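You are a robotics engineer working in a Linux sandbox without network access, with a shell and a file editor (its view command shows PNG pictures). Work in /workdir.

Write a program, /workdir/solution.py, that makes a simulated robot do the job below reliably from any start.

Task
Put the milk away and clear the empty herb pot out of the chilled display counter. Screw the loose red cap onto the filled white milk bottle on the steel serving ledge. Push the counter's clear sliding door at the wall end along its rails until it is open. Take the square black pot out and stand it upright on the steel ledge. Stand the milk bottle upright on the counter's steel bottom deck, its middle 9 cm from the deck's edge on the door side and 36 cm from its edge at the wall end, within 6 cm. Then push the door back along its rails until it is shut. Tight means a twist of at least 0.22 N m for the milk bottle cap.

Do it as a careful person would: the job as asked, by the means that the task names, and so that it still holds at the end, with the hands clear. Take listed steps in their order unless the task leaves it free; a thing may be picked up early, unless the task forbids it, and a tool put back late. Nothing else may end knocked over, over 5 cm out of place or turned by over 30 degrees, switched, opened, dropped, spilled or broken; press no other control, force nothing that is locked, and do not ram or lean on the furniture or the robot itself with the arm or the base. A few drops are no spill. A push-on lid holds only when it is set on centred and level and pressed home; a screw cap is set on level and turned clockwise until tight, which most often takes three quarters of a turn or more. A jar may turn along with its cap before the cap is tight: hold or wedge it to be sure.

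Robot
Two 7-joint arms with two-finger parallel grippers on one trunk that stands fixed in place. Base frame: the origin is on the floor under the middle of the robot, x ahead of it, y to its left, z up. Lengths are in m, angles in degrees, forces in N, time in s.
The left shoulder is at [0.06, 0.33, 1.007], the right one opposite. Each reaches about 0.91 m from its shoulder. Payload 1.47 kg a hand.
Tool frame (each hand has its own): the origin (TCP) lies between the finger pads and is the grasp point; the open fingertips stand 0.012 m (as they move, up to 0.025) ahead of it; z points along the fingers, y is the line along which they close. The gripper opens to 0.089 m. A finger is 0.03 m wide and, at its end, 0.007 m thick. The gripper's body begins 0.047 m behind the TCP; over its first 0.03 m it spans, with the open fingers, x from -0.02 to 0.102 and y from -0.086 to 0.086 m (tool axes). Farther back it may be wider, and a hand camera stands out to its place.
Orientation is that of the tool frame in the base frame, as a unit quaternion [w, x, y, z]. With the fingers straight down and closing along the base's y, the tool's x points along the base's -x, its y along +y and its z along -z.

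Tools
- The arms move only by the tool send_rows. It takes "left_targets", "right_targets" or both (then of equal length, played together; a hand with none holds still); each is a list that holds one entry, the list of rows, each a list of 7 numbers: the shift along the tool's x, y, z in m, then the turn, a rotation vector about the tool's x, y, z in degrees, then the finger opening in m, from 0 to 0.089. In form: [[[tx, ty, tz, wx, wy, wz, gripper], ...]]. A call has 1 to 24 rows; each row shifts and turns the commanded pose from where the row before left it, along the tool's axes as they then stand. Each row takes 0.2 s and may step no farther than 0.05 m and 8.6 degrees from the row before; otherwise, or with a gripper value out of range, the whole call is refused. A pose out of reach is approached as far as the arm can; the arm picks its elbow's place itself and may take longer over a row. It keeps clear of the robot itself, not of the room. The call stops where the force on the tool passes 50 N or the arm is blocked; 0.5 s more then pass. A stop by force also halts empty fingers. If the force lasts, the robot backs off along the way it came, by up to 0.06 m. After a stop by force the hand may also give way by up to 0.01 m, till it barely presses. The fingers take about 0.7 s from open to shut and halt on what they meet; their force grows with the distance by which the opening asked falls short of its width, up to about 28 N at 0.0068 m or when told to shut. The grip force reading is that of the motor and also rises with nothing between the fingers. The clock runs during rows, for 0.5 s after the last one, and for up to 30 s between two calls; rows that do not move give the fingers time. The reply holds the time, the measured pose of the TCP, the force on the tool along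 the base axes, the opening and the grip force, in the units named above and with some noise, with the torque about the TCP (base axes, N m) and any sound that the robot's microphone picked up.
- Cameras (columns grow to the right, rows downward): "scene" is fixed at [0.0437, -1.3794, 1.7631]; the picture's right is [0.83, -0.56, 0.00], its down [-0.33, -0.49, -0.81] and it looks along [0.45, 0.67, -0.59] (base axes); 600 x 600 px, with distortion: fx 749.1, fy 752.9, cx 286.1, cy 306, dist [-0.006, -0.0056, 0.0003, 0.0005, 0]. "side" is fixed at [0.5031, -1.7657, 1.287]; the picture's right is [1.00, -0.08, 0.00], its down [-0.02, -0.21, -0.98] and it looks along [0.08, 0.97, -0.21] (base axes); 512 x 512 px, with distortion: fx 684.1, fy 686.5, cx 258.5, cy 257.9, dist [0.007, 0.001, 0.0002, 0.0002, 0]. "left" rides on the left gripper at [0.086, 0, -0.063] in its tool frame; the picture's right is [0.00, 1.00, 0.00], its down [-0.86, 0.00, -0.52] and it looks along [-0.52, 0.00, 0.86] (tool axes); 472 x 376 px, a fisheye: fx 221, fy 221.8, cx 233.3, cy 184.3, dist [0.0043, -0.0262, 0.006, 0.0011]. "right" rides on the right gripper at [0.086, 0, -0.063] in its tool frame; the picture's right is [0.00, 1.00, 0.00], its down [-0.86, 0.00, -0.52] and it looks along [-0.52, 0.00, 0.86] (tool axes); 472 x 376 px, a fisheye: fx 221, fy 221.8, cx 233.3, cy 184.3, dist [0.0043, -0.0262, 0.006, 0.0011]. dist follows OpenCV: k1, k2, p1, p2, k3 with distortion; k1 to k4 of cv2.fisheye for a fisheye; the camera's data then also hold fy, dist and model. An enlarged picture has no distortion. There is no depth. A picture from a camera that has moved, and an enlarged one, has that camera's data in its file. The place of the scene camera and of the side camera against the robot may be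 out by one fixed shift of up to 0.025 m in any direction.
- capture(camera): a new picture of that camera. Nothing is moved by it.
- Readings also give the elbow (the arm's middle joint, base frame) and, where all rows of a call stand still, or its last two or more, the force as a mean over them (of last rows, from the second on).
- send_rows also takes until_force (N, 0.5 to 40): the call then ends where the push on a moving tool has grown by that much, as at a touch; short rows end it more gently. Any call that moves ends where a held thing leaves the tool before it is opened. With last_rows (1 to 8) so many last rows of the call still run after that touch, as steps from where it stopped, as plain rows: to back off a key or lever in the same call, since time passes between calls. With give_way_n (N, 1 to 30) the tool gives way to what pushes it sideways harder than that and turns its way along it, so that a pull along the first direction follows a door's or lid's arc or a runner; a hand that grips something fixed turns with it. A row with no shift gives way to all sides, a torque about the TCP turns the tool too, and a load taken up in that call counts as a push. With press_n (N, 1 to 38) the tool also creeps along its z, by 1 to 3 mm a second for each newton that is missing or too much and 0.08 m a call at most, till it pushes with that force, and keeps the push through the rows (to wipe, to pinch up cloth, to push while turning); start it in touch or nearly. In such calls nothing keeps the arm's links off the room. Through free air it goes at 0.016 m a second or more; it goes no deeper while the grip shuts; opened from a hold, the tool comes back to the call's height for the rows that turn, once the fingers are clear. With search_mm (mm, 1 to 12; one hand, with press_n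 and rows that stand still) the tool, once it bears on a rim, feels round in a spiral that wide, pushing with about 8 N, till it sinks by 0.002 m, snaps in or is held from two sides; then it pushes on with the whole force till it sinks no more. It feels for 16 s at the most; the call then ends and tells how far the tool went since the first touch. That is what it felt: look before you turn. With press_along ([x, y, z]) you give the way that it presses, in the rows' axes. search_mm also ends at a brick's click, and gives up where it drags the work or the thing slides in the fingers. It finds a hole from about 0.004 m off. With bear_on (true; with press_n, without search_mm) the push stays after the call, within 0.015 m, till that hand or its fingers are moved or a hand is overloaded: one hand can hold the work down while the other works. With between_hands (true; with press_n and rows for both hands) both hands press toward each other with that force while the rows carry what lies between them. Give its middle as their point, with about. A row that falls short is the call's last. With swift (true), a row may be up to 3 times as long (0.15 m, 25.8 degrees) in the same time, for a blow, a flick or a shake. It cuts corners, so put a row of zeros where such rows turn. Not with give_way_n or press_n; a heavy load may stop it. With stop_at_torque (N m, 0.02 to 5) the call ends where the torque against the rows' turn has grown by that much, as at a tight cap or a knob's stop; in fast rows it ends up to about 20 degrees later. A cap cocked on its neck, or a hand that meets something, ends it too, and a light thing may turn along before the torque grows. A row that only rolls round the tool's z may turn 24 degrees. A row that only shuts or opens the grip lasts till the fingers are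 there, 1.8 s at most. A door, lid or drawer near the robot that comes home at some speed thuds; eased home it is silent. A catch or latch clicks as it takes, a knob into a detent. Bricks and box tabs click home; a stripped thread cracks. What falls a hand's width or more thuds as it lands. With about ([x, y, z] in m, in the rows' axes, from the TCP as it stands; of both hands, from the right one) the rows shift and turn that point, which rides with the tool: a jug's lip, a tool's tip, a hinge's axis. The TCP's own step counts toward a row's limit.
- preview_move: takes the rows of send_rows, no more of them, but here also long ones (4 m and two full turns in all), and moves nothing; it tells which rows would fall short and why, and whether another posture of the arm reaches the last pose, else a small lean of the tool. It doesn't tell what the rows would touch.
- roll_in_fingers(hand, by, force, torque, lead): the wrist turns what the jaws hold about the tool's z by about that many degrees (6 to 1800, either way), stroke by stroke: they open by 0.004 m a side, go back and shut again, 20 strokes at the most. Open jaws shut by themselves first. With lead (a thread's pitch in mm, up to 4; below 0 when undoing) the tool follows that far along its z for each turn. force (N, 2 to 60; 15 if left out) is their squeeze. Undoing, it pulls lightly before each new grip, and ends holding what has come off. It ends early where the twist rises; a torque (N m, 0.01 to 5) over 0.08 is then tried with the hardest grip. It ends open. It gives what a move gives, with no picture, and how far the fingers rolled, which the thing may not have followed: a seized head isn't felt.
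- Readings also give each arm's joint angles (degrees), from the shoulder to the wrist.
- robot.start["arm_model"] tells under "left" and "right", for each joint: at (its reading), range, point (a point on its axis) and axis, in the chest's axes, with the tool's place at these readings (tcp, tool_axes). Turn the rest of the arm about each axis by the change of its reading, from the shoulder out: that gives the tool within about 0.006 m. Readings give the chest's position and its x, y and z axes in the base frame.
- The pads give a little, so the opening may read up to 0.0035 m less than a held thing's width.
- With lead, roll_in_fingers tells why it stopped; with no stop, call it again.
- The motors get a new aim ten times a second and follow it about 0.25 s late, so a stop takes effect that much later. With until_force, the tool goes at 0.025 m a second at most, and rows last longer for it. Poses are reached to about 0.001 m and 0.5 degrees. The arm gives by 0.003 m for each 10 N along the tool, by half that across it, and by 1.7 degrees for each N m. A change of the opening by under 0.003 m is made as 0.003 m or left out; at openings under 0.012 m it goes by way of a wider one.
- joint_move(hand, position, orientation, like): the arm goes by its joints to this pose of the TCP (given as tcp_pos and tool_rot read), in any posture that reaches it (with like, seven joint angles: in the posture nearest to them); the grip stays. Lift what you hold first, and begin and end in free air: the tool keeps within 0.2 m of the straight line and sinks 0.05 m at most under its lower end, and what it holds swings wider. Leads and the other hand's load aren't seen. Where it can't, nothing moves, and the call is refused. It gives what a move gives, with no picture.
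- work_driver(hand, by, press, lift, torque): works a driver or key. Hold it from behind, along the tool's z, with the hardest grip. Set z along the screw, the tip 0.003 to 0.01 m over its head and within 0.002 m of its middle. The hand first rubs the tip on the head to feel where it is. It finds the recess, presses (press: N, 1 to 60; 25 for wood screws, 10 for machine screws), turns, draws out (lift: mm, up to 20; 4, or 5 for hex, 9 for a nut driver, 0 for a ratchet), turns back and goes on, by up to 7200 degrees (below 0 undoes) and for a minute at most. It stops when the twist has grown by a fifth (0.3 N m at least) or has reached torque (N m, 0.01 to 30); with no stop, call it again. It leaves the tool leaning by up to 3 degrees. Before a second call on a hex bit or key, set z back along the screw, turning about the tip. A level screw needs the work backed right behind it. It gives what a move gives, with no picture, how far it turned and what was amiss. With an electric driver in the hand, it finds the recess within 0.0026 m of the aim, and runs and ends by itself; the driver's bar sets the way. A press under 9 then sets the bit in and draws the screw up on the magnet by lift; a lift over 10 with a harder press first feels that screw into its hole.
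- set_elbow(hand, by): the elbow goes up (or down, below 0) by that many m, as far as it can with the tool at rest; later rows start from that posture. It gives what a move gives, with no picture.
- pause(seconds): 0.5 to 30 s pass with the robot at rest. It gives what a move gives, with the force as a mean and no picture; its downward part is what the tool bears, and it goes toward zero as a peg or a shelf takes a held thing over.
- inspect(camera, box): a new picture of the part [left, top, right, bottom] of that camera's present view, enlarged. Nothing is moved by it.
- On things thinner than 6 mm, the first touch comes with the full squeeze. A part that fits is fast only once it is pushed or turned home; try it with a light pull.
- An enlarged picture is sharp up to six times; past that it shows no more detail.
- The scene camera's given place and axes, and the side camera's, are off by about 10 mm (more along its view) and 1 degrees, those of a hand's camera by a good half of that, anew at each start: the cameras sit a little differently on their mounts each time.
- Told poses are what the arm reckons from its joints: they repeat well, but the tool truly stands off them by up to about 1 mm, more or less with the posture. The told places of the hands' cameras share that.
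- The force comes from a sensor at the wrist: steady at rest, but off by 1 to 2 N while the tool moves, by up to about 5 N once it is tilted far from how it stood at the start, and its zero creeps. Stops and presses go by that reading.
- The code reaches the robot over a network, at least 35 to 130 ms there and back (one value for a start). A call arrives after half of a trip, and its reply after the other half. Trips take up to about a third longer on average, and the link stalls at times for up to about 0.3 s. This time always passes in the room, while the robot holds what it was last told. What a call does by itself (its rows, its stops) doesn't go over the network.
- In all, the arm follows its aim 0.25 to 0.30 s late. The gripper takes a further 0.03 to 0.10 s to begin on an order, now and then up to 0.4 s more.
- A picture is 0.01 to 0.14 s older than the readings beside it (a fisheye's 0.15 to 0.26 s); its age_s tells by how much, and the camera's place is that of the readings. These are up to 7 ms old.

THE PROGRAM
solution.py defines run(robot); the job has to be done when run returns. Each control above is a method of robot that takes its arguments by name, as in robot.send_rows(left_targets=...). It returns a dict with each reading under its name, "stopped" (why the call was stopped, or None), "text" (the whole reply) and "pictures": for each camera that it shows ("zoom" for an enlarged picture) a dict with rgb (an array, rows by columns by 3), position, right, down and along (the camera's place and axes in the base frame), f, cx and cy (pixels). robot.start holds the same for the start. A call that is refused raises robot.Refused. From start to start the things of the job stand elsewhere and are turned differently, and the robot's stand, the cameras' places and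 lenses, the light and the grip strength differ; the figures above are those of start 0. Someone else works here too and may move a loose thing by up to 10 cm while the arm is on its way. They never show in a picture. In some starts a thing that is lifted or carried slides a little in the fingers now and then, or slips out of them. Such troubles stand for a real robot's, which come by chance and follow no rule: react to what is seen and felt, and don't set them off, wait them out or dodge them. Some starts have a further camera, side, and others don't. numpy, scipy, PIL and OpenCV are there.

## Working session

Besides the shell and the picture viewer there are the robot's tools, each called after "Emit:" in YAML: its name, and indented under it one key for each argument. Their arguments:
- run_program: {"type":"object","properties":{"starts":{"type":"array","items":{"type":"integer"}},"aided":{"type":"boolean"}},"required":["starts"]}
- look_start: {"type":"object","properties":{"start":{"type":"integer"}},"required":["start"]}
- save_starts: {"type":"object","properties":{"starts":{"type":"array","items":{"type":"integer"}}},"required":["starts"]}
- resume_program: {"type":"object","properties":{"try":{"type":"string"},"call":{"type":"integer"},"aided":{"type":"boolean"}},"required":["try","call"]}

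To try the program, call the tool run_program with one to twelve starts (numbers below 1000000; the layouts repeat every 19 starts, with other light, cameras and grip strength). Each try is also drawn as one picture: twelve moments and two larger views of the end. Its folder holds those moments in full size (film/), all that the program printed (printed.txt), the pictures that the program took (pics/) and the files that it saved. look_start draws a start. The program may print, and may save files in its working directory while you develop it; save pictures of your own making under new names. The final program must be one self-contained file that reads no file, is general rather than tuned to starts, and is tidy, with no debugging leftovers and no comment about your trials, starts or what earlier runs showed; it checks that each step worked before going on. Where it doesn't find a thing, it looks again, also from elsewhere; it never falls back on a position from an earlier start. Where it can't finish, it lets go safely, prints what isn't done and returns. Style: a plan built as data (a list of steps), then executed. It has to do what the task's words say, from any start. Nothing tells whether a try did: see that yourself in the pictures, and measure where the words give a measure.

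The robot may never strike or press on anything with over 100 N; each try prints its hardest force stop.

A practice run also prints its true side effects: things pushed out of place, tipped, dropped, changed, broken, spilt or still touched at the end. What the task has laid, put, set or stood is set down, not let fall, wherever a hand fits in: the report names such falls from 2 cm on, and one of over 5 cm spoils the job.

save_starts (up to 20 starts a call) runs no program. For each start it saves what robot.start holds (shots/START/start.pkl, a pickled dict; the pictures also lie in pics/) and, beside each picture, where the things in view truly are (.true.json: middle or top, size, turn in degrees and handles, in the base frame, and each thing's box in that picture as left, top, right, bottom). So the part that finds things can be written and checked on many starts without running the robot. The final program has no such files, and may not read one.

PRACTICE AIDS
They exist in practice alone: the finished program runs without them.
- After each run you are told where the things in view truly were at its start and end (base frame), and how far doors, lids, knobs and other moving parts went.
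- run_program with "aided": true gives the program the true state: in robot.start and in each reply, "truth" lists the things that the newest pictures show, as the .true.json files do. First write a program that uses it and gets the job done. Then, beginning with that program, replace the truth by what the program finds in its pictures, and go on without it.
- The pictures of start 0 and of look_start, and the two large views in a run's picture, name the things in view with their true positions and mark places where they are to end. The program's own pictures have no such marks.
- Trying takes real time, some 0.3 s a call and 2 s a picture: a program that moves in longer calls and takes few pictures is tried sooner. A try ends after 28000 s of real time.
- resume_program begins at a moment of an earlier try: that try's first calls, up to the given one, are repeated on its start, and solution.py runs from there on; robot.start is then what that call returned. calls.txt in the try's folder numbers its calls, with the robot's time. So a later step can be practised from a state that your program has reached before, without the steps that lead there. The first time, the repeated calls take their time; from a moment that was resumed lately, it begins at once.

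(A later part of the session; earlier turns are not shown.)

```bash
cd /workdir/dev/src; cat d_arm.py e_room.py f_plan.py g_body.py
```

```text
# --------------------------------------------------------------------------- arms

class Arm:
    """One arm's kinematics, for many postures (rows of joint angles in radians) at once."""

    USEFUL = np.radians([[-160, -95, -160, 34, -168, -88, -168], [160, 95, 160, 163, 168, 122, 168]])

    def __init__(self, model, chest):
        self.rest = np.radians(model["at"])
        limits = np.radians(model["range"]).T
        self.low, self.high = np.maximum(limits[0], self.USEFUL[0]), np.minimum(limits[1], self.USEFUL[1])
        self.points = np.array(model["point"]) @ chest.R.T + chest.p
        self.axes = unit(np.array(model["axis"]) @ chest.R.T)
        self.cross = np.cross(np.eye(3), self.axes[:, None])
        self.tool = Pose(chest.R @ model["tcp"] + chest.p,
                         chest.R @ Rotation.from_matrix(np.array(model["tool_axes"]).T).as_matrix())
        self.shoulder = self.points[0]

    def forward(self, postures):
        """Tool poses, and the joints' points and axes."""
        count = len(postures)
        R, t = np.tile(np.eye(3), (count, 1, 1)), np.zeros((count, 3))
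        points, axes = np.empty((2, count, 7, 3))
        for i, K in enumerate(self.cross):
            points[:, i], axes[:, i] = R @ self.points[i] + t, R @ self.axes[i]
            angle = (postures[:, i] - self.rest[i])[:, None, None]
            R = R @ (np.eye(3) + np.sin(angle) * K + (1 - np.cos(angle)) * (K @ K))
            t = points[:, i] - R @ self.points[i]
        return Pose(R @ self.tool.p + t, R @ self.tool.R), points, axes

    def solve(self, targets, postures, rounds=8, pull=0.0):
        """Postures near the given ones that reach the targets, and which of them do."""
        middle = (self.low + self.high) / 2
        for i in range(rounds + 1):
            tool, points, axes = self.forward(postures)
            error = np.hstack([targets.p - tool.p,
                               0.3 * turn_vector(targets.R @ tool.R.transpose(0, 2, 1))])
            reached = np.linalg.norm(error, axis=1) < 1e-3
            if i == rounds or (reached.all() and not pull):
                return postures, reached
            J = np.concatenate([np.cross(axes, tool.p[:, None] - points), 0.3 * axes], 2).transpose(0, 2, 1)
            drift = pull * (i < rounds - 6) * ((middle - postures) / (self.high - middle)) ** 5
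            error = error - (J @ drift[..., None])[..., 0]
            step = drift + (J.transpose(0, 2, 1) @ np.linalg.solve(
                J @ J.transpose(0, 2, 1) + 2e-4 * np.eye(6), error[..., None]))[..., 0]
            step /= np.maximum(1, np.abs(step).max(1, keepdims=True) / 0.4)
            postures = np.clip(postures + step, self.low, self.high)


# --------------------------------------------------------------------------- keeping clear

# A box with rounded edges; with two of its half sizes zero it is a rod.
Solid = namedtuple("Solid", "centre R half radius")


def block(x, y, z):
    low, high = np.array([x, y, z], float).T
    return Solid((low + high) / 2, np.eye(3), (high - low) / 2, 0.0)


def rod(a, b, radius):
    a, b = np.asarray(a, float), np.asarray(b, float)
    axes = np.linalg.svd([b - a])[2].T
    return Solid((a + b) / 2, axes, np.array([np.linalg.norm(b - a) / 2, 0.0, 0.0]), radius)


def slanted(centre, half, radius=0.0):
    """A solid whose sizes count out of the door, along it and up it."""
    return Solid(centre, np.column_stack([DOOR_OUT, [0, 1, 0], DOOR_UP]), np.array(half), radius)


def gaps(points, solids):
    """Each point's distance from the nearest solid."""
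    nearest = np.full(points.shape[:-1], np.inf)
    for centre, R, half, radius in solids:
        outside = np.maximum(np.abs((points - centre) @ R) - half, 0)
        nearest = np.minimum(nearest, np.sqrt(np.einsum("...i,...i", outside, outside)) - radius)
    return nearest


WHOLE_LENGTH = (-LEDGE_LENGTH, 0.0)
LEDGE = block((0.0, RAIL_BACK), WHOLE_LENGTH, (0.0, LEDGE_TOP))
RAIL = block((LEDGE_DEPTH, RAIL_BACK), WHOLE_LENGTH, (0.0, RAIL_TOP))
DECK = block((0.0, 1.0), WHOLE_LENGTH, (0.0, DECK_TOP))
FITTINGS = [
    block((0.32, 1.0), WHOLE_LENGTH, (0.926, 1.0)),                         # lower shelf and trays
    block((0.385, 1.0), WHOLE_LENGTH, (0.915, 1.25)),                       # lamp and upper shelf
    block((0.33, 1.0), (-LEDGE_LENGTH, 0.03), (1.19, 1.32)),                # glass top
    block((0.55, 1.0), WHOLE_LENGTH, (0.0, 0.9)),                           # goods at the back
    rod((0.52, -0.115, 0.6), (0.52, -0.115, 0.75), 0.055),                  # steel tin
    rod((0.189, -0.023, 0.699), (0.522, -0.023, 1.2), 0.006),               # post
    slanted(DOOR_MIDDLE * [1, 0, 1] - 0.2 * DOOR_OUT, (0.22, 0.004, 0.3)),  # end pane
    slanted(DOOR_MIDDLE + 0.0156 * DOOR_OUT - [0, 0.627, 0], (0.003, DOOR_HALF_WIDTH, 0.3)),  # other door
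    slanted(HANDLE_SHUT - [0, 1.16, 0], (0.02, 0.0, 0.05), 0.01),           # its handle
    block((-0.06, 1.0), (0.135, 0.7), (0.0, 0.78)),                         # side table
    block((-0.03, 1.0), (0.22, 0.7), (0.0, 1.1)),                           # what stands on it
    block((-2.0, 1.0), (0.58, 1.0), (0.0, 2.5)),                            # wall
]
PLATFORM = block((-0.4, 0.19), (-0.5, 0.5), (0.0, 0.745))


def thing_solids(thing):
    if thing.kind is POT:
        half = np.array([POT_HALF_TOP, POT_HALF_TOP, POT_HEIGHT / 2]) - POT_CORNER
        return [Solid(thing.middle, thing.R, half, POT_CORNER)]
    if thing.kind is CAP:
        return [rod(thing.middle - 0.008 * UP, thing.middle, CAP_RADIUS + 0.002)]
    return [rod(thing.foot + 0.02 * thing.axis, thing.foot + height * thing.axis, radius)
            for height, radius in ((0.158, BOTTLE_RADIUS), (0.22, 0.023))]


def fingertips(opening):
    """How far the fingertips stand ahead of the TCP."""
    return math.sqrt(0.055 ** 2 - (opening / 2 - 0.009) ** 2) - 0.030


def hand_rods(opening):
    """The last link, the gripper and its camera as rods in the tool's axes."""
    y, tip = opening / 2, fingertips(opening)
    rods = [((0, 0, -0.16), (0, 0, -0.26), 0.048), ((0, -0.02, -0.12), (0, 0.02, -0.12), 0.039),
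            ((0, -0.036, -0.077), (0, 0.036, -0.077), 0.027),
            ((-0.046, 0, -0.098), (-0.046, 0, -0.118), 0.021),
            ((0.04, 0, -0.13), (0.08, 0, -0.1), 0.013), ((0.094, -0.004, -0.09), (0.094, 0.004, -0.09), 0.022)]
    for side in (1, -1):
        knuckle = (0, side * (y + 0.027), tip - 0.066)
        rods += [((0, side * (y + 0.014), tip - 0.046), knuckle, 0.015),
                 (knuckle, (0, side * 0.055, -0.092), 0.016)]
        rods += [((x, side * (y + 0.0035), tip - 0.004), (x, side * (y + 0.008), tip - 0.036), 0.0055)
                 for x in (-0.011, 0.0, 0.011)]
    return rods


def arm_rods(points, axes):
    """The upper arm, elbow, forearm and wrist as rods, for each posture."""
    forearm = axes[:, 4] * np.sum((points[:, 4] - points[:, 3]) * axes[:, 4], 1, keepdims=True)
    return [((points[:, 0] + points[:, 2]) / 2, points[:, 2], 0.085),
            (points[:, 3] - 0.04 * axes[:, 3], points[:, 3] + 0.04 * axes[:, 3], 0.08),
            (points[:, 4] - forearm, points[:, 4], 0.065),
            (points[:, 4] - 0.025 * axes[:, 5], points[:, 4] + 0.025 * axes[:, 5], 0.06)]


def beads(rods):
    """Centres and radii of balls that fill the rods."""
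    centres, radii = [], []
    for a, b, radius in rods:
        a, b = np.asarray(a, float), np.asarray(b, float)
        for share in np.linspace(0, 1, 2 + int(np.linalg.norm(b - a, axis=-1).max() / (1.6 * radius))):
            centres.append(a + share * (b - a))
            radii.append(radius)
    return np.stack(centres, -2), np.array(radii)


def clearance(arm, postures, opening, solids, guided=False):
    """For each posture, how far the arm and its hand stay from the solids.

    In a guided move the hand, and most of all its fingers, keep their line better than
    the arm's links do, so their distances count for more.
    """
    tool, points, axes = arm.forward(postures)
    (hand, small), (links, large) = beads(hand_rods(opening)), beads(arm_rods(points, axes))
    centres = np.concatenate([hand @ tool.R.transpose(0, 2, 1) + tool.p[:, None], links], 1)
    radii = np.concatenate([small, large])
    worth = np.select([radii < 0.01, radii < 0.05], [3.0, 1.6], 1.0) if guided else 1.0
    return ((gaps(centres, solids) - radii) * worth).min(1)


def arm_solids(arm, posture, opening, margin=0.0):
    tool, points, axes = arm.forward(posture[None])
    return ([rod(a[0], b[0], radius + margin) for a, b, radius in arm_rods(points, axes)]
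            + [rod(tool.R[0] @ a + tool.p[0], tool.R[0] @ b + tool.p[0], radius + margin)
               for a, b, radius in hand_rods(opening) if radius > 0.01]
            + [rod(arm.shoulder - 0.1 * UP, arm.shoulder, 0.09)])


class Room:
    """Where the counter, its door and the loose things were last found."""

    def __init__(self, counter):
        self.counter, self.door, self.things, self.fallen = counter, 0.0, {}, set()

    def handle(self, door):
        return self.counter.to_base(HANDLE_SHUT - [0, door, 0])

    def on_ledge(self, thing):
        return self.counter.to_local(thing.middle)[0] < RAIL_BACK

    def under(self, thing):
        """The place on the ledge or the deck that lies under a thing."""
        return at_height(thing.middle, LEDGE_TOP if self.on_ledge(thing) else DECK_TOP)

    def floors(self, kind):
        """Grids of the places where a thing of this kind may rest."""
        areas = [((-0.01, LEDGE_DEPTH + 0.01), (-LEDGE_LENGTH, 0.0), LEDGE_TOP)]
        if self.door > DOOR_TRAVEL / 2:
            areas.append(((RAIL_BACK + 0.02, 0.53), (-0.62, -0.02), DECK_TOP))
        if kind is CAP and "cap" in self.fallen:
            x, y, z = self.counter.to_local(self.things["bottle"].foot)
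            areas.append(((x - 0.01, x + 0.01), (y - 0.01, y + 0.01), z + SEATED_CAP_FOOT))
        return [self.counter.to_base(np.stack(np.broadcast_arrays(
            steps(*x, 0.0025), steps(*y, 0.0025)[:, None], z), -1)) for x, y, z in areas]

    def lookouts(self, kind):
        """Where to aim a camera in search of a thing: (place, heading), the likeliest first."""
        ledge = [((LEDGE_MIDDLE, y, LEDGE_TOP), heading)
                 for y, heading in ((-0.45, 0), (-0.2, 0), (-0.75, 0), (-0.45, 60), (-0.45, -60), (-1.0, -30))]
        deck = [((0.33, y, DECK_TOP), heading) for y, heading in ((-0.27, 0), (-0.15, 25), (-0.4, -25))]
        places = ledge if self.door < DOOR_TRAVEL / 2 else deck + ledge if kind is POT else ledge + deck
        last = [(self.things[kind.name].place, heading) for heading in (0, 50, -50)] if kind.name in self.things else []
        return last[:1] + [(self.counter.to_base(place), heading) for place, heading in places] + last[1:]

    def solids(self, without=()):
        """All that stands in the room, but for the things and parts named."""
        slide = np.array([0.0, self.door, 0.0])
        parts = {"ledge": [LEDGE], "rail": [RAIL], "deck": [DECK], "fittings": FITTINGS,
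                 "door": [slanted(DOOR_MIDDLE - slide, (0.003, DOOR_HALF_WIDTH, 0.3))],
                 "handle": [slanted(HANDLE_SHUT - slide - 0.016 * DOOR_OUT, (0.016, 0.0, 0.05), 0.006)]}
        if "bottle" not in self.things:
            parts["bottle"] = [block((0.0, LEDGE_DEPTH), WHOLE_LENGTH, (0.0, LEDGE_TOP + BOTTLE_HEIGHT + 0.01))]
        found = [s._replace(centre=self.counter.to_base(s.centre), R=self.counter.R @ s.R)
                 for name, solids in parts.items() if name not in without for s in solids]
        return found + [s for name, thing in self.things.items() if name not in without
                        for s in thing_solids(thing)]


# --------------------------------------------------------------------------- planning motions

# keys: tool poses that are joined by straight lines. start: the posture at the first key, or
# None where the arm comes there through free air. note: what the caller wants back with it.
Route = namedtuple("Route", "hand keys opening cost start note", defaults=(0.0, None, None))
Choice = namedtuple("Choice", "route trail clearance cost")

AMPLE, FREE_AIR, LEAST = 0.035, 0.022, 0.008
COMFORT = np.radians([45, 15, 45, 15, 15, 15, 15])
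JOINT_WEIGHTS = np.array([1.0, 1.0, 0.8, 0.8, 0.5, 0.5, 0.2])
SEEDS = np.radians([[20, 20, 0, 100, 0, -20, 0], [60, 40, -50, 110, -40, -40, 30],
                    [-10, 40, 50, 110, 40, -40, -30], [60, -20, -30, 100, 0, 80, -140],
                    [60, -20, -30, 100, 0, 80, 140], [60, 40, -50, 110, 130, 50, -120]])


def rehearse(arm, posture, routes, solids):
    """Try routes of one opening and one number of keys on the model; gives those that work."""
    opening = routes[0].opening
    p = np.array([[key.p for key in route.keys] for route in routes])
    R = np.array([[key.R for key in route.keys] for route in routes])
    if routes[0].start is None:
        seeds = np.vstack([posture, SEEDS])
        which = np.repeat(np.arange(len(routes)), len(seeds))
        now, keep = arm.solve(Pose(p[which, 0], R[which, 0]), np.tile(seeds, (len(routes), 1)), 24, 0.15)
        least = clearance(arm, now, opening, solids)
        keep &= least >= FREE_AIR
    else:
        which, now = np.arange(len(routes)), np.array([route.start for route in routes])
        least, keep = np.full(len(routes), AMPLE), np.full(len(routes), True)
    trail = now[:, None]
    for k in range(p.shape[1] - 1):
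        shift, swing = p[:, k + 1] - p[:, k], turn_vector(R[:, k].transpose(0, 2, 1) @ R[:, k + 1])
        count = 1 + int(np.linalg.norm([shift / 0.03, swing / 0.2], axis=2).max())
        for share in np.arange(1, count + 1) / count:
            which, trail, least = which[keep], trail[keep], least[keep]
            if not len(which):
                return []
            now, reached = arm.solve(Pose(p[which, k] + share * shift[which],
                                          R[which, k] @ turn(share * swing[which])), trail[:, -1], 4)
            least = np.minimum(least, clearance(arm, now, opening, solids, guided=True))
            keep = reached & (least >= LEAST) & (np.abs(now - trail[:, -1]).max(1) < 0.45)
            trail = np.concatenate([trail, now[:, None]], 1)
    spare = (np.minimum(trail - arm.low, arm.high - trail) / COMFORT).min((1, 2))
    cost = (np.array([route.cost for route in routes])[which]
            + 4 * np.maximum(0, 1 - least / AMPLE) ** 2 + np.maximum(0, 1 - spare) ** 2)
    if routes[0].start is None:
        cost += 0.2 * np.linalg.norm((trail[:, 0] - posture) * JOINT_WEIGHTS, axis=1)
    return [Choice(routes[which[i]], trail[i], least[i], cost[i]) for i in np.flatnonzero(keep)]


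def way_through_air(arm, start, goal, opening, solids, margin):
    """Postures that lead from start to goal by straight moves of the joints, or None."""
    ends = clearance(arm, np.array([start, goal]), opening, solids)

    def free(a, b):
        stops = np.linspace(a, b, 3 + int(np.abs((b - a) * JOINT_WEIGHTS).sum() / 0.04))
        wanted = np.minimum.reduce([end - 0.004 + margin * np.linalg.norm((stops - posture) * JOINT_WEIGHTS, axis=1)
                                    for end, posture in zip(ends, (start, goal))])
        return np.all(clearance(arm, stops, opening, solids) >= np.minimum(wanted, margin))

    if free(start, goal):
        return [goal]
    random = np.random.default_rng(0)
    nodes = start + random.uniform(-0.1, 1.1, (600, 1)) * (goal - start)
    nodes += random.normal(size=nodes.shape) * random.uniform(0.1, 0.6, (600, 1))
    nodes = np.clip(nodes, arm.low + 0.1, arm.high - 0.1)
    nodes = np.vstack([start, goal, nodes[clearance(arm, nodes, opening, solids) > margin + 0.01][:80]])
    lengths = np.linalg.norm((nodes[:, None] - nodes) * JOINT_WEIGHTS, axis=2) + 0.1
    tried = set()
    for _ in range(500):
        before = dijkstra(lengths, indices=0, return_predecessors=True)[1]
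        if before[1] < 0:
            break
        path = [1]
        while path[0]:
            path.insert(0, before[path[0]])
        for a, b in zip(path, path[1:]):
            if (a, b) not in tried and not free(nodes[a], nodes[b]):
                lengths[a, b] = lengths[b, a] = 0
                break
            tried.add((a, b))
        else:
            return list(nodes[path[1:]])
    return None
# --------------------------------------------------------------------------- the robot

class Body:
    """The robot's controls and its latest readings."""

    def __init__(self, robot):
        self.robot, self.readings = robot, dict(robot.start)
        chest = Pose(np.array(robot.start["chest position"]), np.array(robot.start["chest axes"]).T)
        self.arms = {hand: Arm(robot.start["arm_model"][hand], chest) for hand in HANDS}
        self.openings = {hand: WIDE_OPEN for hand in HANDS}
        self.mounts = {hand: np.zeros(6) for hand in HANDS}
        self.first_views = {hand: View(robot.start["pictures"][hand], hand) for hand in HANDS}
        self.lenses = {}
        for hand, view in self.first_views.items():
            tool = self.pose(hand)
            self.lenses[hand] = Pose((view.p - tool.p) @ tool.R, tool.R.T @ view.R)

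    def call(self, control, **arguments):
        reply = getattr(self.robot, control)(**arguments)
        self.readings.update(reply)
        TRACE(self, control, arguments, reply)
        return reply

    def pose(self, hand):
        w, x, y, z = self.readings[hand + "_tool_rot"]
        return Pose(np.array(self.readings[hand + "_tcp_pos"]), Rotation.from_quat([x, y, z, w]).as_matrix())

    def posture(self, hand):
        return np.radians(self.readings[hand + "_joint angles"])

    def width(self, hand):
        return self.readings[hand + "_width"]

    def force(self, hand):
        return np.array(self.readings[hand + "_ft_force"])

    def torque(self, hand):
        return np.array(self.readings[hand + "_ft_torque"])

    def send(self, hand, moves, **options):
        """Play moves (shift and turn) as rows; gives why they were stopped, or None."""
        rows = [[*map(float, move), float(self.openings[hand])] for move in moves]
        for calls_left in range(math.ceil(len(rows) / 24), 0, -1):
            count = math.ceil(len(rows) / calls_left)
            stopped = self.call("send_rows", **{hand + "_targets": [rows[:count]]}, **options)["stopped"]
            if stopped:
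                return stopped
            rows = rows[count:]
        return None

    def follow(self, hand, poses, **options):
        poses = [self.pose(hand)] + poses
        return self.send(hand, [[*(b.p - a.p) @ a.R, *np.degrees(turn_vector(a.R.T @ b.R))]
                                for a, b in zip(poses, poses[1:])], **options)

    def glide(self, hand, keys, pace=0.035):
        """Move through the poses in straight lines, easing in and out at each."""
        for key in keys:
            distance, angle = apart(self.pose(hand), key)
            if distance < 0.0005 and angle < 0.3:
                continue
            count = 2 + int(math.pi / 2 * max(distance / pace, angle / 8))
            shares = (1 - np.cos(np.linspace(0, np.pi, count + 1)[1:])) / 2
            stopped = self.follow(hand, between(self.pose(hand), key, shares))
            if stopped:
                return stopped
        return None

    def creep(self, hand, key, force, pace=0.005):
        """Move slowly to the pose; gives whether a touch ended the move."""
        distance, angle = apart(self.pose(hand), key)
        count = 1 + int(max(distance / pace, angle / 3))
        return bool(self.follow(hand, between(self.pose(hand), key, np.arange(1, count + 1) / count),
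                                until_force=force))

    def grip(self, hand, opening):
        """Drive the fingers to an opening; gives the opening that they reach."""
        self.openings[hand] = opening
        self.send(hand, np.zeros((3, 6)))
        return self.width(hand)

    def hop(self, hand, posture):
        """Go by the joints to the posture; gives whether the arm came near it."""
        tool = self.arms[hand].forward(posture[None])[0]
        x, y, z, w = Rotation.from_matrix(tool.R[0]).as_quat().tolist()
        try:
            reply = self.call("joint_move", hand=hand, position=tool.p[0].tolist(), orientation=[w, x, y, z],
                              like=np.degrees(posture).tolist())
        except self.robot.Refused as refusal:
            LOG("refused", refusal)
            return False
        if reply["stopped"]:
            raise Trouble(f"the {hand} arm met something on its way")
        return np.abs(self.posture(hand) - posture).max() < 0.5

    def picture(self, hand):
        return View(self.call("capture", camera=hand)["pictures"][hand], hand).mounted(self.mounts[hand])

    def view_at(self, hand, tool):
        """The hand's camera as it would stand with the tool at this pose."""
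        lens, view = self.lenses[hand], copy.copy(self.first_views[hand])
        view.told = Pose(tool.p + tool.R @ lens.p, tool.R @ lens.R)
        return view.mounted(self.mounts[hand])

    def zoom(self, hand, points):
        """An enlarged picture of the points, or None where the camera does not face them."""
        view = self.view_at(hand, self.pose(hand))
        pixels = view.project(points)
        if view.shows(pixels).mean() < 0.6:
            return None
        low, high = pixels.min(0), pixels.max(0)
        size = int(np.clip((high - low).max() * 1.2 + 36, 80, view.size.min()))
        left, top = np.clip((low + high - size) / 2, 0, view.size - size).astype(int).tolist()
        reply = self.call("inspect", camera=hand, box=[left, top, left + size, top + size])
        return View(reply["pictures"]["zoom"], hand).mounted(self.mounts[hand])
```

```bash
cd /workdir/dev/src; cat h_routes.py i_job.py
```

```text
# --------------------------------------------------------------------------- grasps and paths

HOVER, OVER_RAIL = 0.01, RAIL_TOP + 0.035
CAP_GRIP, CAP_CARRIED = 0.0255, LEDGE_TOP + BOTTLE_HEIGHT + 0.07
GRIP_WIDTHS = {"cap": (0.036, 0.046), "bottle": (0.072, 0.081), "pot": (0.05, 0.085)}


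def approaches(hands, grasp, opening, cost, near):
    """Routes that come down from behind to a pose near the grasp and go in along the fingers."""
    before = backed(grasp, near)
    return [Route(hand, [shifted(backed(before, back), rise * UP), before, grasp], opening, cost + extra)
            for hand in hands for back, rise, extra in ((0.09, 0.05, 0.0), (0.03, 0.13, 0.2))]


def cap_grasps(cap, counter):
    return [route for heading in range(0, 360, 20) for route in approaches(
        HANDS, Pose(cap.foot + CAP_GRIP * UP, aim(counter.yaw + heading, 90)), 0.066, 0.0, 0.045)]


def bottle_grasps(bottle, counter, hands=HANDS, height=0.12):
    return [route for heading in range(-90, 91, 10) for pitch in (4, 10) for route in approaches(
        hands, Pose(bottle.foot + height * UP, aim(counter.yaw + heading, pitch)), WIDE_OPEN, 0.0, 0.075)]


def pot_grasps(pot, counter):
    """Grasps across two faces of the pot or, less gladly, askew or across two corners."""
    routes = []
    for face, askew in itertools.product(range(0, 360, 90), (0, -5, 5, -10, 10, -16, 16, 38, 45, 52)):
        heading = pot.yaw + face + askew
        for pitch, depth in ((2, 0.042), (3, 0.036), (4, 0.03), (12, 0.03), (22, 0.022), (35, 0.018),
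                             (50, 0.016), (70, 0.02), (90, 0.024)):
            if (askew == 0 if pitch > 60 else abs(wrapped(heading - counter.yaw)) < 95):
                grasp = Pose(pot.foot + (POT_HEIGHT - depth) * UP, aim(heading, pitch, pitch < 45))
                cost = min(abs(askew) / 14, 1.4) + min(pitch, 50) / 100
                routes += approaches(HANDS, grasp, WIDE_OPEN, cost, 0.07)
    return routes


def fallen_grasps(thing):
    """Grasps with which a thing that lies, or the cap upside down, can be given a quarter turn."""
    footward = heading_of(-thing.axis)
    if thing.kind is not CAP:
        height = 0.105 if thing.kind is POT else 0.12
        return [route for dip in (4, 12, 24, 36) for route in approaches(
            HANDS, Pose(thing.foot + (height + dip / 2000) * thing.axis, aim(footward, 90 - dip, False)),
            WIDE_OPEN, dip / 100, 0.07)]
    if thing.tilt < 135:
        holds = [(aim(footward, dip, dip < 45), 0.0, 0.015) for dip in (25, 35, 55, 65, 75)]
    else:
        holds = [(aim(heading, dip), -0.0115, 0.0065 + dip / 2800) for heading in range(0, 360, 20) for dip in (22, 32)]
    return [route for R, across, ahead in holds
            for route in approaches(HANDS, Pose(thing.middle - R @ [across, 0.0, ahead], R), 0.066, 0.0, 0.045)]


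def grasps(thing, counter):
    if thing.tilt > 45:
        return fallen_grasps(thing)
    return {"cap": cap_grasps, "bottle": bottle_grasps, "pot": pot_grasps}[thing.kind.name](thing, counter)


def crowding(places):
    """The cost of a pot on the ledge near the milk's way, given where the things are to stand."""
    if "pot" not in places or places["pot"][0] > RAIL_BACK:
        return 0.0
    low, high = sorted([places["bottle"][1] if "bottle" in places else -0.55, MILK_GOAL[1]])
    gap = max(low - places["pot"][1], places["pot"][1] - high)
    return np.clip(12 * (0.28 - gap), 0.0, 3.0)


def paths_along_ledge(name, places):
    """Paths of a thing's foot, with their costs, to other places on the ledge."""
    (x, y, _), low = places[name], LEDGE_TOP + HOVER
    return [([(x, y, low), (LEDGE_MIDDLE, place, low), (LEDGE_MIDDLE, place, LEDGE_TOP)],
             2 * abs(place - y) + crowding({**places, name: (LEDGE_MIDDLE, place)}))
            for place in steps(-0.86, -0.1, 0.04)]


def paths_out(name, places):
    """Paths over the rail to places on the ledge that leave the milk's way free, or to the deck's front."""
    x, y, _ = places[name]
    clear, inside, outside = min(x, SHELF_EDGES[0][0] + 0.02), min(x, RAIL_BACK + 0.06), LEDGE_DEPTH - 0.06
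    share = (x - clear) / max(x - inside, 0.01)
    deck, ledge = DECK_TOP + HOVER, LEDGE_TOP + HOVER
    paths = []
    for gate in steps(-0.46, -0.11, 0.07):
        for place in {gate, -0.11, -0.18, -0.63, -0.72}:
            feet = [(x, y, deck), (clear, y + share * (gate - y), deck), (inside, gate, deck + 0.022),
                    (inside, gate, OVER_RAIL), (outside, gate, OVER_RAIL), (outside - 0.01, gate, ledge),
                    (LEDGE_MIDDLE, place, ledge), (LEDGE_MIDDLE, place, LEDGE_TOP)]
            paths.append((feet, abs(gate - y) + abs(place - gate) + crowding({**places, name: feet[-1]})))
        if x > DECK_FRONT + 0.06:
            feet = [(x, y, deck), (DECK_FRONT + 0.05, gate, deck), (DECK_FRONT + 0.05, gate, DECK_TOP)]
            paths.append((feet, 4 + 3 * abs(gate + 0.3)))
    return paths


def paths_in(name, places):
    """Paths over the rail and low over the deck to the milk's place."""
    x, y, _ = places[name]
    inside, outside = RAIL_BACK + 0.06, LEDGE_DEPTH - 0.06
    deck, ledge = DECK_TOP + HOVER, LEDGE_TOP + HOVER
    end = [(*MILK_GOAL, deck), (*MILK_GOAL, DECK_TOP)]
    if x > RAIL_BACK:
        return [([(x, y, deck)] + end, 0.0)]
    return [([(x, y, ledge), (outside, gate, ledge), (outside, gate, OVER_RAIL), (inside, gate, OVER_RAIL),
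              (inside + 0.01, gate, deck)] + end, abs(gate - y) + abs(gate - MILK_GOAL[1]))
            for gate in (-0.3, -0.36, -0.405, -0.44)]


def paths_down(name, places):
    """Paths to the nearest places on the ledge or the deck."""
    x, y, z = places[name]
    paths = []
    for depth, floor in ((LEDGE_MIDDLE, LEDGE_TOP), (max(x, DECK_FRONT + 0.03), DECK_TOP)):
        crossing = LEDGE_DEPTH - 0.04 < max(x, depth) and min(x, depth) < RAIL_BACK + 0.04
        for high, aside in itertools.product({max(z, floor + 2 * HOVER, OVER_RAIL * crossing), max(z, OVER_RAIL)},
                                             (0.0, -0.05, 0.05, -0.11, 0.11, -0.18, 0.18)):
            feet = [(x, y, high)] + [(depth, y + aside, height) for height in (high, floor + HOVER, floor)]
            paths.append((feet, 4 * (abs(depth - x) + abs(aside) + high - floor)))
    return paths


def path_gaps(thing, feet, solids):
    """How near the upright thing comes to the solids at each point along a path of its foot."""
    centres, radii = beads({"cap": [(0.0 * UP, CAP_HEIGHT * UP, CAP_RADIUS)], "pot": [(0.03 * UP, 0.12 * UP, 0.036)],
                            "bottle": [(0.02 * UP, 0.158 * UP, BOTTLE_RADIUS), (0.16 * UP, 0.212 * UP, CAP_RADIUS)]
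                            }[thing.kind.name])
    places = np.vstack([np.linspace(a, b, 20) for a, b in zip([thing.place, *feet], feet)])
    return (gaps(places[:, None] + centres, solids) - radii).min(1)


def righting(thing, pose):
    """The turn that stands a held thing upright or, where it is upside down, lays it on its side."""
    if thing.tilt > 135:
        return turn(math.pi / 2 * unit(np.cross(UP, pose.R[:, 2])))
    return turn(math.radians(thing.tilt) * unit(np.cross(thing.axis, UP) + 1e-12))


def carries(hand, arm, pose, posture, thing, paths, cost=0.0):
    """Routes for a hand that holds the thing: up, upright, along each path, turning on the way, and back off it."""
    upright = righting(thing, pose)
    righted = resting(thing.kind, np.zeros(3), upright @ thing.R)
    hold = Pose(righted.foot + upright @ (pose.p - thing.foot), upright @ pose.R)
    routes = []
    for feet, path_cost in paths:
        walked = np.cumsum(np.linalg.norm(np.diff([thing.place, *feet], axis=0)[:, :2], axis=1)) + (thing.tilt > 45)
        straight = wrapped(heading_of(feet[-1] - arm.shoulder) - heading_of(hold.R[:, 2]))
        for swing in {0.0, *(straight + aside for aside in (0, -20, 20, -45, 45, *[-75, 75] * (thing.tilt > 45)))}:
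            turns = [spin(swing * share) for share in walked / max(walked[-1], 0.01)]
            keys = [Pose(foot + R @ hold.p, R @ hold.R) for foot, R in zip(feet, turns)]
            lifted = Pose(at_height(pose.p, max(pose.p[2], keys[0].p[2])), pose.R)
            before = backed(keys[-1], 0.075)
            for back, rise, extra in ((0.08, 0.05, 0.0), (0.02, 0.13, 0.2)):
                routes.append(Route(hand, [pose, lifted, *keys, before, shifted(backed(before, back), rise * UP)],
                                    WIDE_OPEN, cost + path_cost + extra + abs(swing) / 150, posture,
                                    righted.turned(turns[-1], np.zeros(3)).shifted(feet[-1])))
    return routes


def door_pushes(room, arms, goal):
    """Routes that take the handle loosely between the fingers and push it to the goal or part of the way."""
    def at_handle(arm, door, pitch, most):
        swing = np.clip(wrapped(heading_of(room.handle(door) - arm.shoulder) - room.counter.yaw), -most, most)
        R = room.counter.R @ turn(math.radians(swing) * DOOR_UP) @ aim(0, pitch)
        return backed(Pose(room.handle(door) + 0.012 * room.counter.R @ DOOR_UP, R), 0.009)

    stops = [goal] + [stop for stop in DOOR_TRAVEL * np.array([0.35, 0.5, 0.65])
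                      if abs(goal - stop) < abs(goal - room.door) - 0.07]
    routes = []
    for hand, stop, pitch, most in itertools.product(HANDS, stops, (30, 38, 46), (0, 12, 24)):
        first, middle, last = (at_handle(arms[hand], door, pitch, most)
                               for door in (room.door, (room.door + stop) / 2, stop))
        cost = most / 60 + abs(pitch - 34) / 40 + (stop != goal) * (3 + 3 * abs(stop - DOOR_TRAVEL / 2))
        routes.append(Route(hand, [backed(first, 0.075), first, middle, last, backed(last, 0.075)],
                            0.034, cost, note=stop))
    return routes


def viewpoints(body, hand, points, headings, distance):
    """Poses in which the hand's camera looks down at the points, for each (heading, cost)."""
    lens, routes = body.lenses[hand], []
    gaze = lens.R @ unit([0.0, -0.2, 1.0])
    for (heading, cost), farther, (pitch, camera_up) in itertools.product(
            headings, (0.0, 0.07), ((90, False), (72, False), (58, False), (40, True), (24, True))):
        R = aim(heading, pitch, camera_up)
        pose = Pose(points.mean(0) - R @ (lens.p + (distance + farther) * gaze), R)
        view = body.view_at(hand, pose)
        hidden = 1 - view.shows(view.project(points)).mean()
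        routes.append(Route(hand, [pose], WIDE_OPEN, cost + 5 * farther + 4 * hidden, note=heading))
    return routes
# --------------------------------------------------------------------------- looking, reaching and carrying

ATTEMPTS = 4

# name: the thing in a hand; way: the poses that the hand has passed since it took hold.
Hold = namedtuple("Hold", "name way")


class Job:
    """What the robot knows of the room, and the motions that the steps are made of."""

    def __init__(self, robot):
        self.body = Body(robot)
        self.room, self.rests, self.holds, self.sightings = None, {}, {}, []

    # ---- planning and free moves

    def solids(self, hand, without=(), other_rests=False):
        """What a hand must keep clear of; an idle other arm may be taken to have gone to rest."""
        other = OTHER[hand]
        posture = self.body.posture(other)
        if other_rests and other not in self.holds:
            posture = self.rests.get(other, posture)
        without = [*without, *(hold.name for holder, hold in self.holds.items() if holder == hand)]
        return (self.room.solids(without) + [PLATFORM]
                + arm_solids(self.body.arms[other], posture, self.body.openings[other]))

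    def choose(self, routes, without=(), extra_cost=None):
        """The routes that can be driven, best first, each in its best posture."""
        def sort(route):
            return route.hand, route.opening, len(route.keys)

        choices, best = [], {}
        for (hand, _, _), group in itertools.groupby(sorted(routes, key=sort), sort):
            choices += rehearse(self.body.arms[hand], self.body.posture(hand), list(group),
                                self.solids(hand, without, other_rests=True))
        if extra_cost:
            choices = [choice._replace(cost=choice.cost + extra_cost(choice)) for choice in choices]
        for choice in sorted(choices, key=lambda c: c.cost):
            best.setdefault(id(choice.route), choice)
        return list(best.values())

    def travel(self, hand, goal):
        """Take an empty hand through free air to a posture."""
        arm, hop = self.body.arms[hand], 0.75
        for _ in range(ATTEMPTS):
            start = self.body.posture(hand)
            if np.linalg.norm((goal - start) * JOINT_WEIGHTS) < 0.02:
                return
            way = next(filter(None, (way_through_air(arm, start, goal, self.body.openings[hand], self.solids(hand), margin)
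                                     for margin in (0.05, 0.035, 0.02))), None)
            if way is None:
                break
            hops = [posture for a, b in zip([start] + way, way) for posture in np.linspace(
                a, b, 2 + int(np.linalg.norm((b - a) * JOINT_WEIGHTS) / hop))[1:]]
            if all(self.body.hop(hand, posture) for posture in hops):
                return
            hop *= 0.6
        raise Trouble(f"the {hand} arm does not get to its place")

    def rest(self, hand):
        if hand not in self.holds and np.abs(self.body.posture(hand) - self.rests[hand]).max() > 0.35:
            self.travel(hand, self.rests[hand])

    def begin(self, choice):
        """Bring a hand to the first key of its route, with the other one out of the way."""
        hand = choice.route.hand
        self.rest(OTHER[hand])
        self.travel(hand, choice.trail[0])
        if abs(self.body.openings[hand] - choice.route.opening) > 0.003:
            self.body.grip(hand, choice.route.opening)
        self.body.glide(hand, choice.route.keys[:1])

    # ---- looking

    def view_from(self, hands, points, headings, distance):
        """Aim a hand's camera at the points; gives the route taken, or None where no hand gets there."""
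        choices = self.choose([route for hand in hands
                               for route in viewpoints(self.body, hand, points, headings, distance)])
        if not choices:
            return None
        self.begin(choices[0])
        return choices[0].route

    def sight(self, hand, guess, reach):
        """The thing as measured in an enlarged picture of where it should be, or None."""
        view = self.body.zoom(hand, vertices(guess))
        if view is None:
            return None
        if guess.kind is POT:
            thing, share = measure_pot(view, guess, 1.5 * reach)
        else:
            thing, edges, share = measure_red(view, guess, reach)
        LOG(*KEEP(view, guess, thing, share))
        LOG("sight", hand, guess.kind.name, round(share, 2), np.round(self.room.counter.to_local(thing.foot), 4), round(thing.yaw), CHECK(thing))
        if share < guess.kind.share or abs(thing.foot[2] - guess.foot[2]) > 0.008:
            return None
        thing = thing._replace(foot=at_height(thing.foot, guess.foot[2]))
        if guess.kind is not POT:
            self.sightings.append((view, thing, edges))
        return thing

    def look(self, hand, kind):
        """Look for a thing from where the hand is, first at its last place; notes and gives it, or None."""
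        thing = self.room.things.get(kind.name)
        thing = thing and self.sight(hand, thing._replace(kind=kind), 0.012)
        if thing is None:
            view = self.body.picture(hand)
            guesses = sorted((found for feet in self.room.floors(kind) for found in spot(view, kind, feet)),
                             key=lambda found: -found[0])
            thing = next(filter(None, (self.sight(hand, guess, 0.018) for _, guess in guesses[:3])), None)
        if thing:
            self.room.things[kind.name] = thing
        return thing

    def find(self, kind, hands=()):
        """Look for a thing with these hands where they are, then from one viewpoint after another."""
        for hand in hands:
            if self.look(hand, kind):
                return self.room.things[kind.name]
        free = [hand for hand in HANDS if hand not in self.holds]
        for foot, heading in self.room.lookouts(kind):
            headings = [(self.room.counter.yaw + heading + aside, abs(aside) / 40) for aside in (0, -20, 20, -45, 45)]
            route = self.view_from(free, vertices(Thing(kind, foot, 0.0)), headings, 0.36 if kind is POT else 0.3)
            if route and self.look(route.hand, kind):
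                return self.room.things[kind.name]
        raise Trouble(f"the {kind.name} is not to be seen standing anywhere")

    # ---- taking hold

    def reach(self, choice, name, eye):
        """Bring the open fingers round the thing, looking at it before each stretch."""
        hand, planned = choice.route.hand, self.room.things[name]
        self.begin(choice)
        passed = []
        for key in choice.route.keys[1:3]:
            thing = self.look(eye, planned.kind)
            if thing is None or np.linalg.norm(thing.foot - planned.foot) > 0.012 or (
                    thing.kind is POT and abs(wrapped(thing.yaw - planned.yaw, 90)) > 15):
                return passed, False
            passed.insert(0, self.body.pose(hand))
            if self.body.creep(hand, shifted(key, thing.foot - planned.foot), 4.5):
                return passed, False
        return passed, True

    def pick(self, name, plan, eye=None):
        """Take hold of a thing by the route that plan() gives; returns the hand and its way back."""
        for _ in range(ATTEMPTS + 2):
            choice = plan()
            if choice is None:
                raise Trouble(f"there is no way to get at the {name}")
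            LOG("pick", name, choice.route.hand, "heading", round(wrapped(heading_of(choice.route.keys[2].R[:, 2]) - self.room.counter.yaw)), "dip", round(math.degrees(math.asin(np.clip(-choice.route.keys[2].R[2, 2], -1, 1)))), "clearance", round(choice.clearance, 3), "cost", round(choice.cost, 2), np.degrees(choice.trail[-1]).round().astype(int).tolist())
            hand, before = choice.route.hand, self.room.things[name]
            way_back, there = self.reach(choice, name, eye or hand)
            if there:
                self.body.grip(hand, 0.0)
                if self.grips(hand, name):
                    self.holds[hand] = Hold(name, [self.body.pose(hand)])
                    LOG(*HELD(self, hand))
                    return hand, way_back
                self.body.grip(hand, choice.route.opening)
            self.body.glide(hand, way_back)
            if there or way_back or self.room.things[name] is before:
                self.find(before.kind, [eye or hand])
        raise Trouble(f"the {name} cannot be gripped")

    def grips(self, hand, name):
        low, high = GRIP_WIDTHS[name]
        return low < self.body.width(hand) < high

    def release(self, hand, way_back, opening=WIDE_OPEN):
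        self.body.grip(hand, opening)
        self.holds.pop(hand, None)
        self.body.glide(hand, way_back)

    # ---- carrying

    def bear(self, hand, keys, pace=0.022):
        """Move what the hand holds through the poses; gives whether it is still held, unhindered."""
        for key in keys:
            if self.body.glide(hand, [key], pace) or not self.grips(hand, self.holds[hand].name):
                LOG(*HELD(self, hand))
                return False
            LOG(*HELD(self, hand))
            self.holds[hand].way.append(key)
        return True

    def set_down(self, hand, key):
        """Lower the held thing until its support is felt."""
        for _ in range(ATTEMPTS):
            before = self.body.force(hand)[2]
            touched = self.body.creep(hand, shifted(key, -0.006 * UP), 4.0, pace=0.002)
            if not touched or self.body.force(hand)[2] - before > 1.5 or self.body.pose(hand).p[2] < key.p[2] + 0.003:
                return

    def clear_paths(self, thing, paths, without=()):
        """Those of the paths on which the thing itself touches nothing, dearer where it comes close."""
        counter = self.room.counter
        solids = self.room.solids([thing.kind.name, "ledge", "rail", "deck", *without])
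        places = {name: counter.to_local(other.foot) for name, other in self.room.things.items() if name not in without}
        measured = [(feet, cost, path_gaps(thing, feet, solids)) for feet, cost in paths(counter, thing.kind.name, places)]
        return [(feet, cost + 4 * np.mean(np.maximum(0, 1 - gap / AMPLE)))
                for feet, cost, gap in measured if gap.min() > min(0.012, gap[0] - 0.003, gap[-1] - 0.008)]

    def plan_transfer(self, name, paths, without=()):
        """A good pair of a route to the thing and a route on with it, or None."""
        thing, ignored = self.room.things[name], [name, *without]
        paths = self.clear_paths(thing, paths, without)
        if not paths:
            return None
        best, best_cost = None, np.inf
        for pick in self.choose(GRASPS[name](thing, self.room.counter), ignored):
            hand, posture = pick.route.hand, pick.trail[-1]
            if pick.cost + min(cost for _, cost in paths) > best_cost - 0.7:
                break
            routes = carries(hand, self.body.arms[hand], pick.route.keys[-1], posture, thing, paths, pick.cost)
            for carry in self.choose([route for route in routes if route.cost < best_cost], ignored)[:1]:
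                if carry.cost < best_cost:
                    best, best_cost = (pick, carry), carry.cost
        return best

    def make_room(self, name, choices):
        """Move a thing along the ledge, out of the way of these routes; gives whether that could be done."""
        solids = [solid for choice in choices for posture in choice.trail[::2]
                  for solid in arm_solids(self.body.arms[choice.route.hand], posture, choice.route.opening)]
        carried = choices[-1].route.note

        def paths(counter, name, places):
            if carried and carried.kind is POT:
                places = {**places, "pot": counter.to_local(carried.foot)}
            return [(feet, cost) for feet, cost in paths_along_ledge(counter, name, places)
                    if path_gaps(self.room.things[name], feet[-1:], solids)[-1] > 0.045]

        return self.plan_transfer(name, paths) and self.transfer(name, paths)

    def with_room(self, plan, hindrance):
        """The first of the routes that plan(without) gives; a thing that hinders them much is moved first."""
        choices = plan(())
        if hindrance and (not choices or choices[-1].cost > 2.0):
            freer = plan((hindrance,))
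            if freer and (not choices or freer[-1].cost < choices[-1].cost - 1.3):
                LOG("make room", choices and choices[-1].cost, freer[-1].cost)
                if self.make_room(hindrance, freer):
                    choices = plan(())
        return choices[0] if choices else None

    def transfer(self, name, paths, hindrance=None):
        """Pick a thing up, stand it at the end of one of its paths and look at it there."""
        hand, way_back = self.pick(name, lambda: self.with_room(
            lambda without: self.plan_transfer(name, paths, without), hindrance))
        thing = self.room.things[name]
        choices = self.choose(carries(hand, self.body.arms[hand], self.body.pose(hand), self.body.posture(hand),
                                      thing, self.clear_paths(thing, paths)))
        if not choices:
            self.release(hand, way_back)
            return thing
        _, *way, placed, before, away = choices[0].route.keys
        LOG("carry", name, "to", np.round(self.room.counter.to_local(choices[0].route.note.foot), 3), "clearance", round(choices[0].clearance, 3), "cost", round(choices[0].cost, 2), np.degrees(choices[0].trail[-1]).round().astype(int).tolist())
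        if self.bear(hand, way):
            self.set_down(hand, placed)
            self.release(hand, [before, away])
            self.room.things[name] = choices[0].route.note
        else:
            self.let_go(hand)
        return self.find(thing.kind, [hand])

    def let_go(self, hand):
        """Take what the hand still holds back to where it stood, open the fingers and draw back."""
        hold = self.holds[hand]
        if self.grips(hand, hold.name) and len(hold.way) > 1:
            self.bear(hand, hold.way[:0:-1])
            if self.grips(hand, hold.name):
                self.set_down(hand, hold.way[0])
        here = self.body.pose(hand)
        self.release(hand, [backed(here, 0.075), shifted(backed(here, 0.1), 0.05 * UP)])
```

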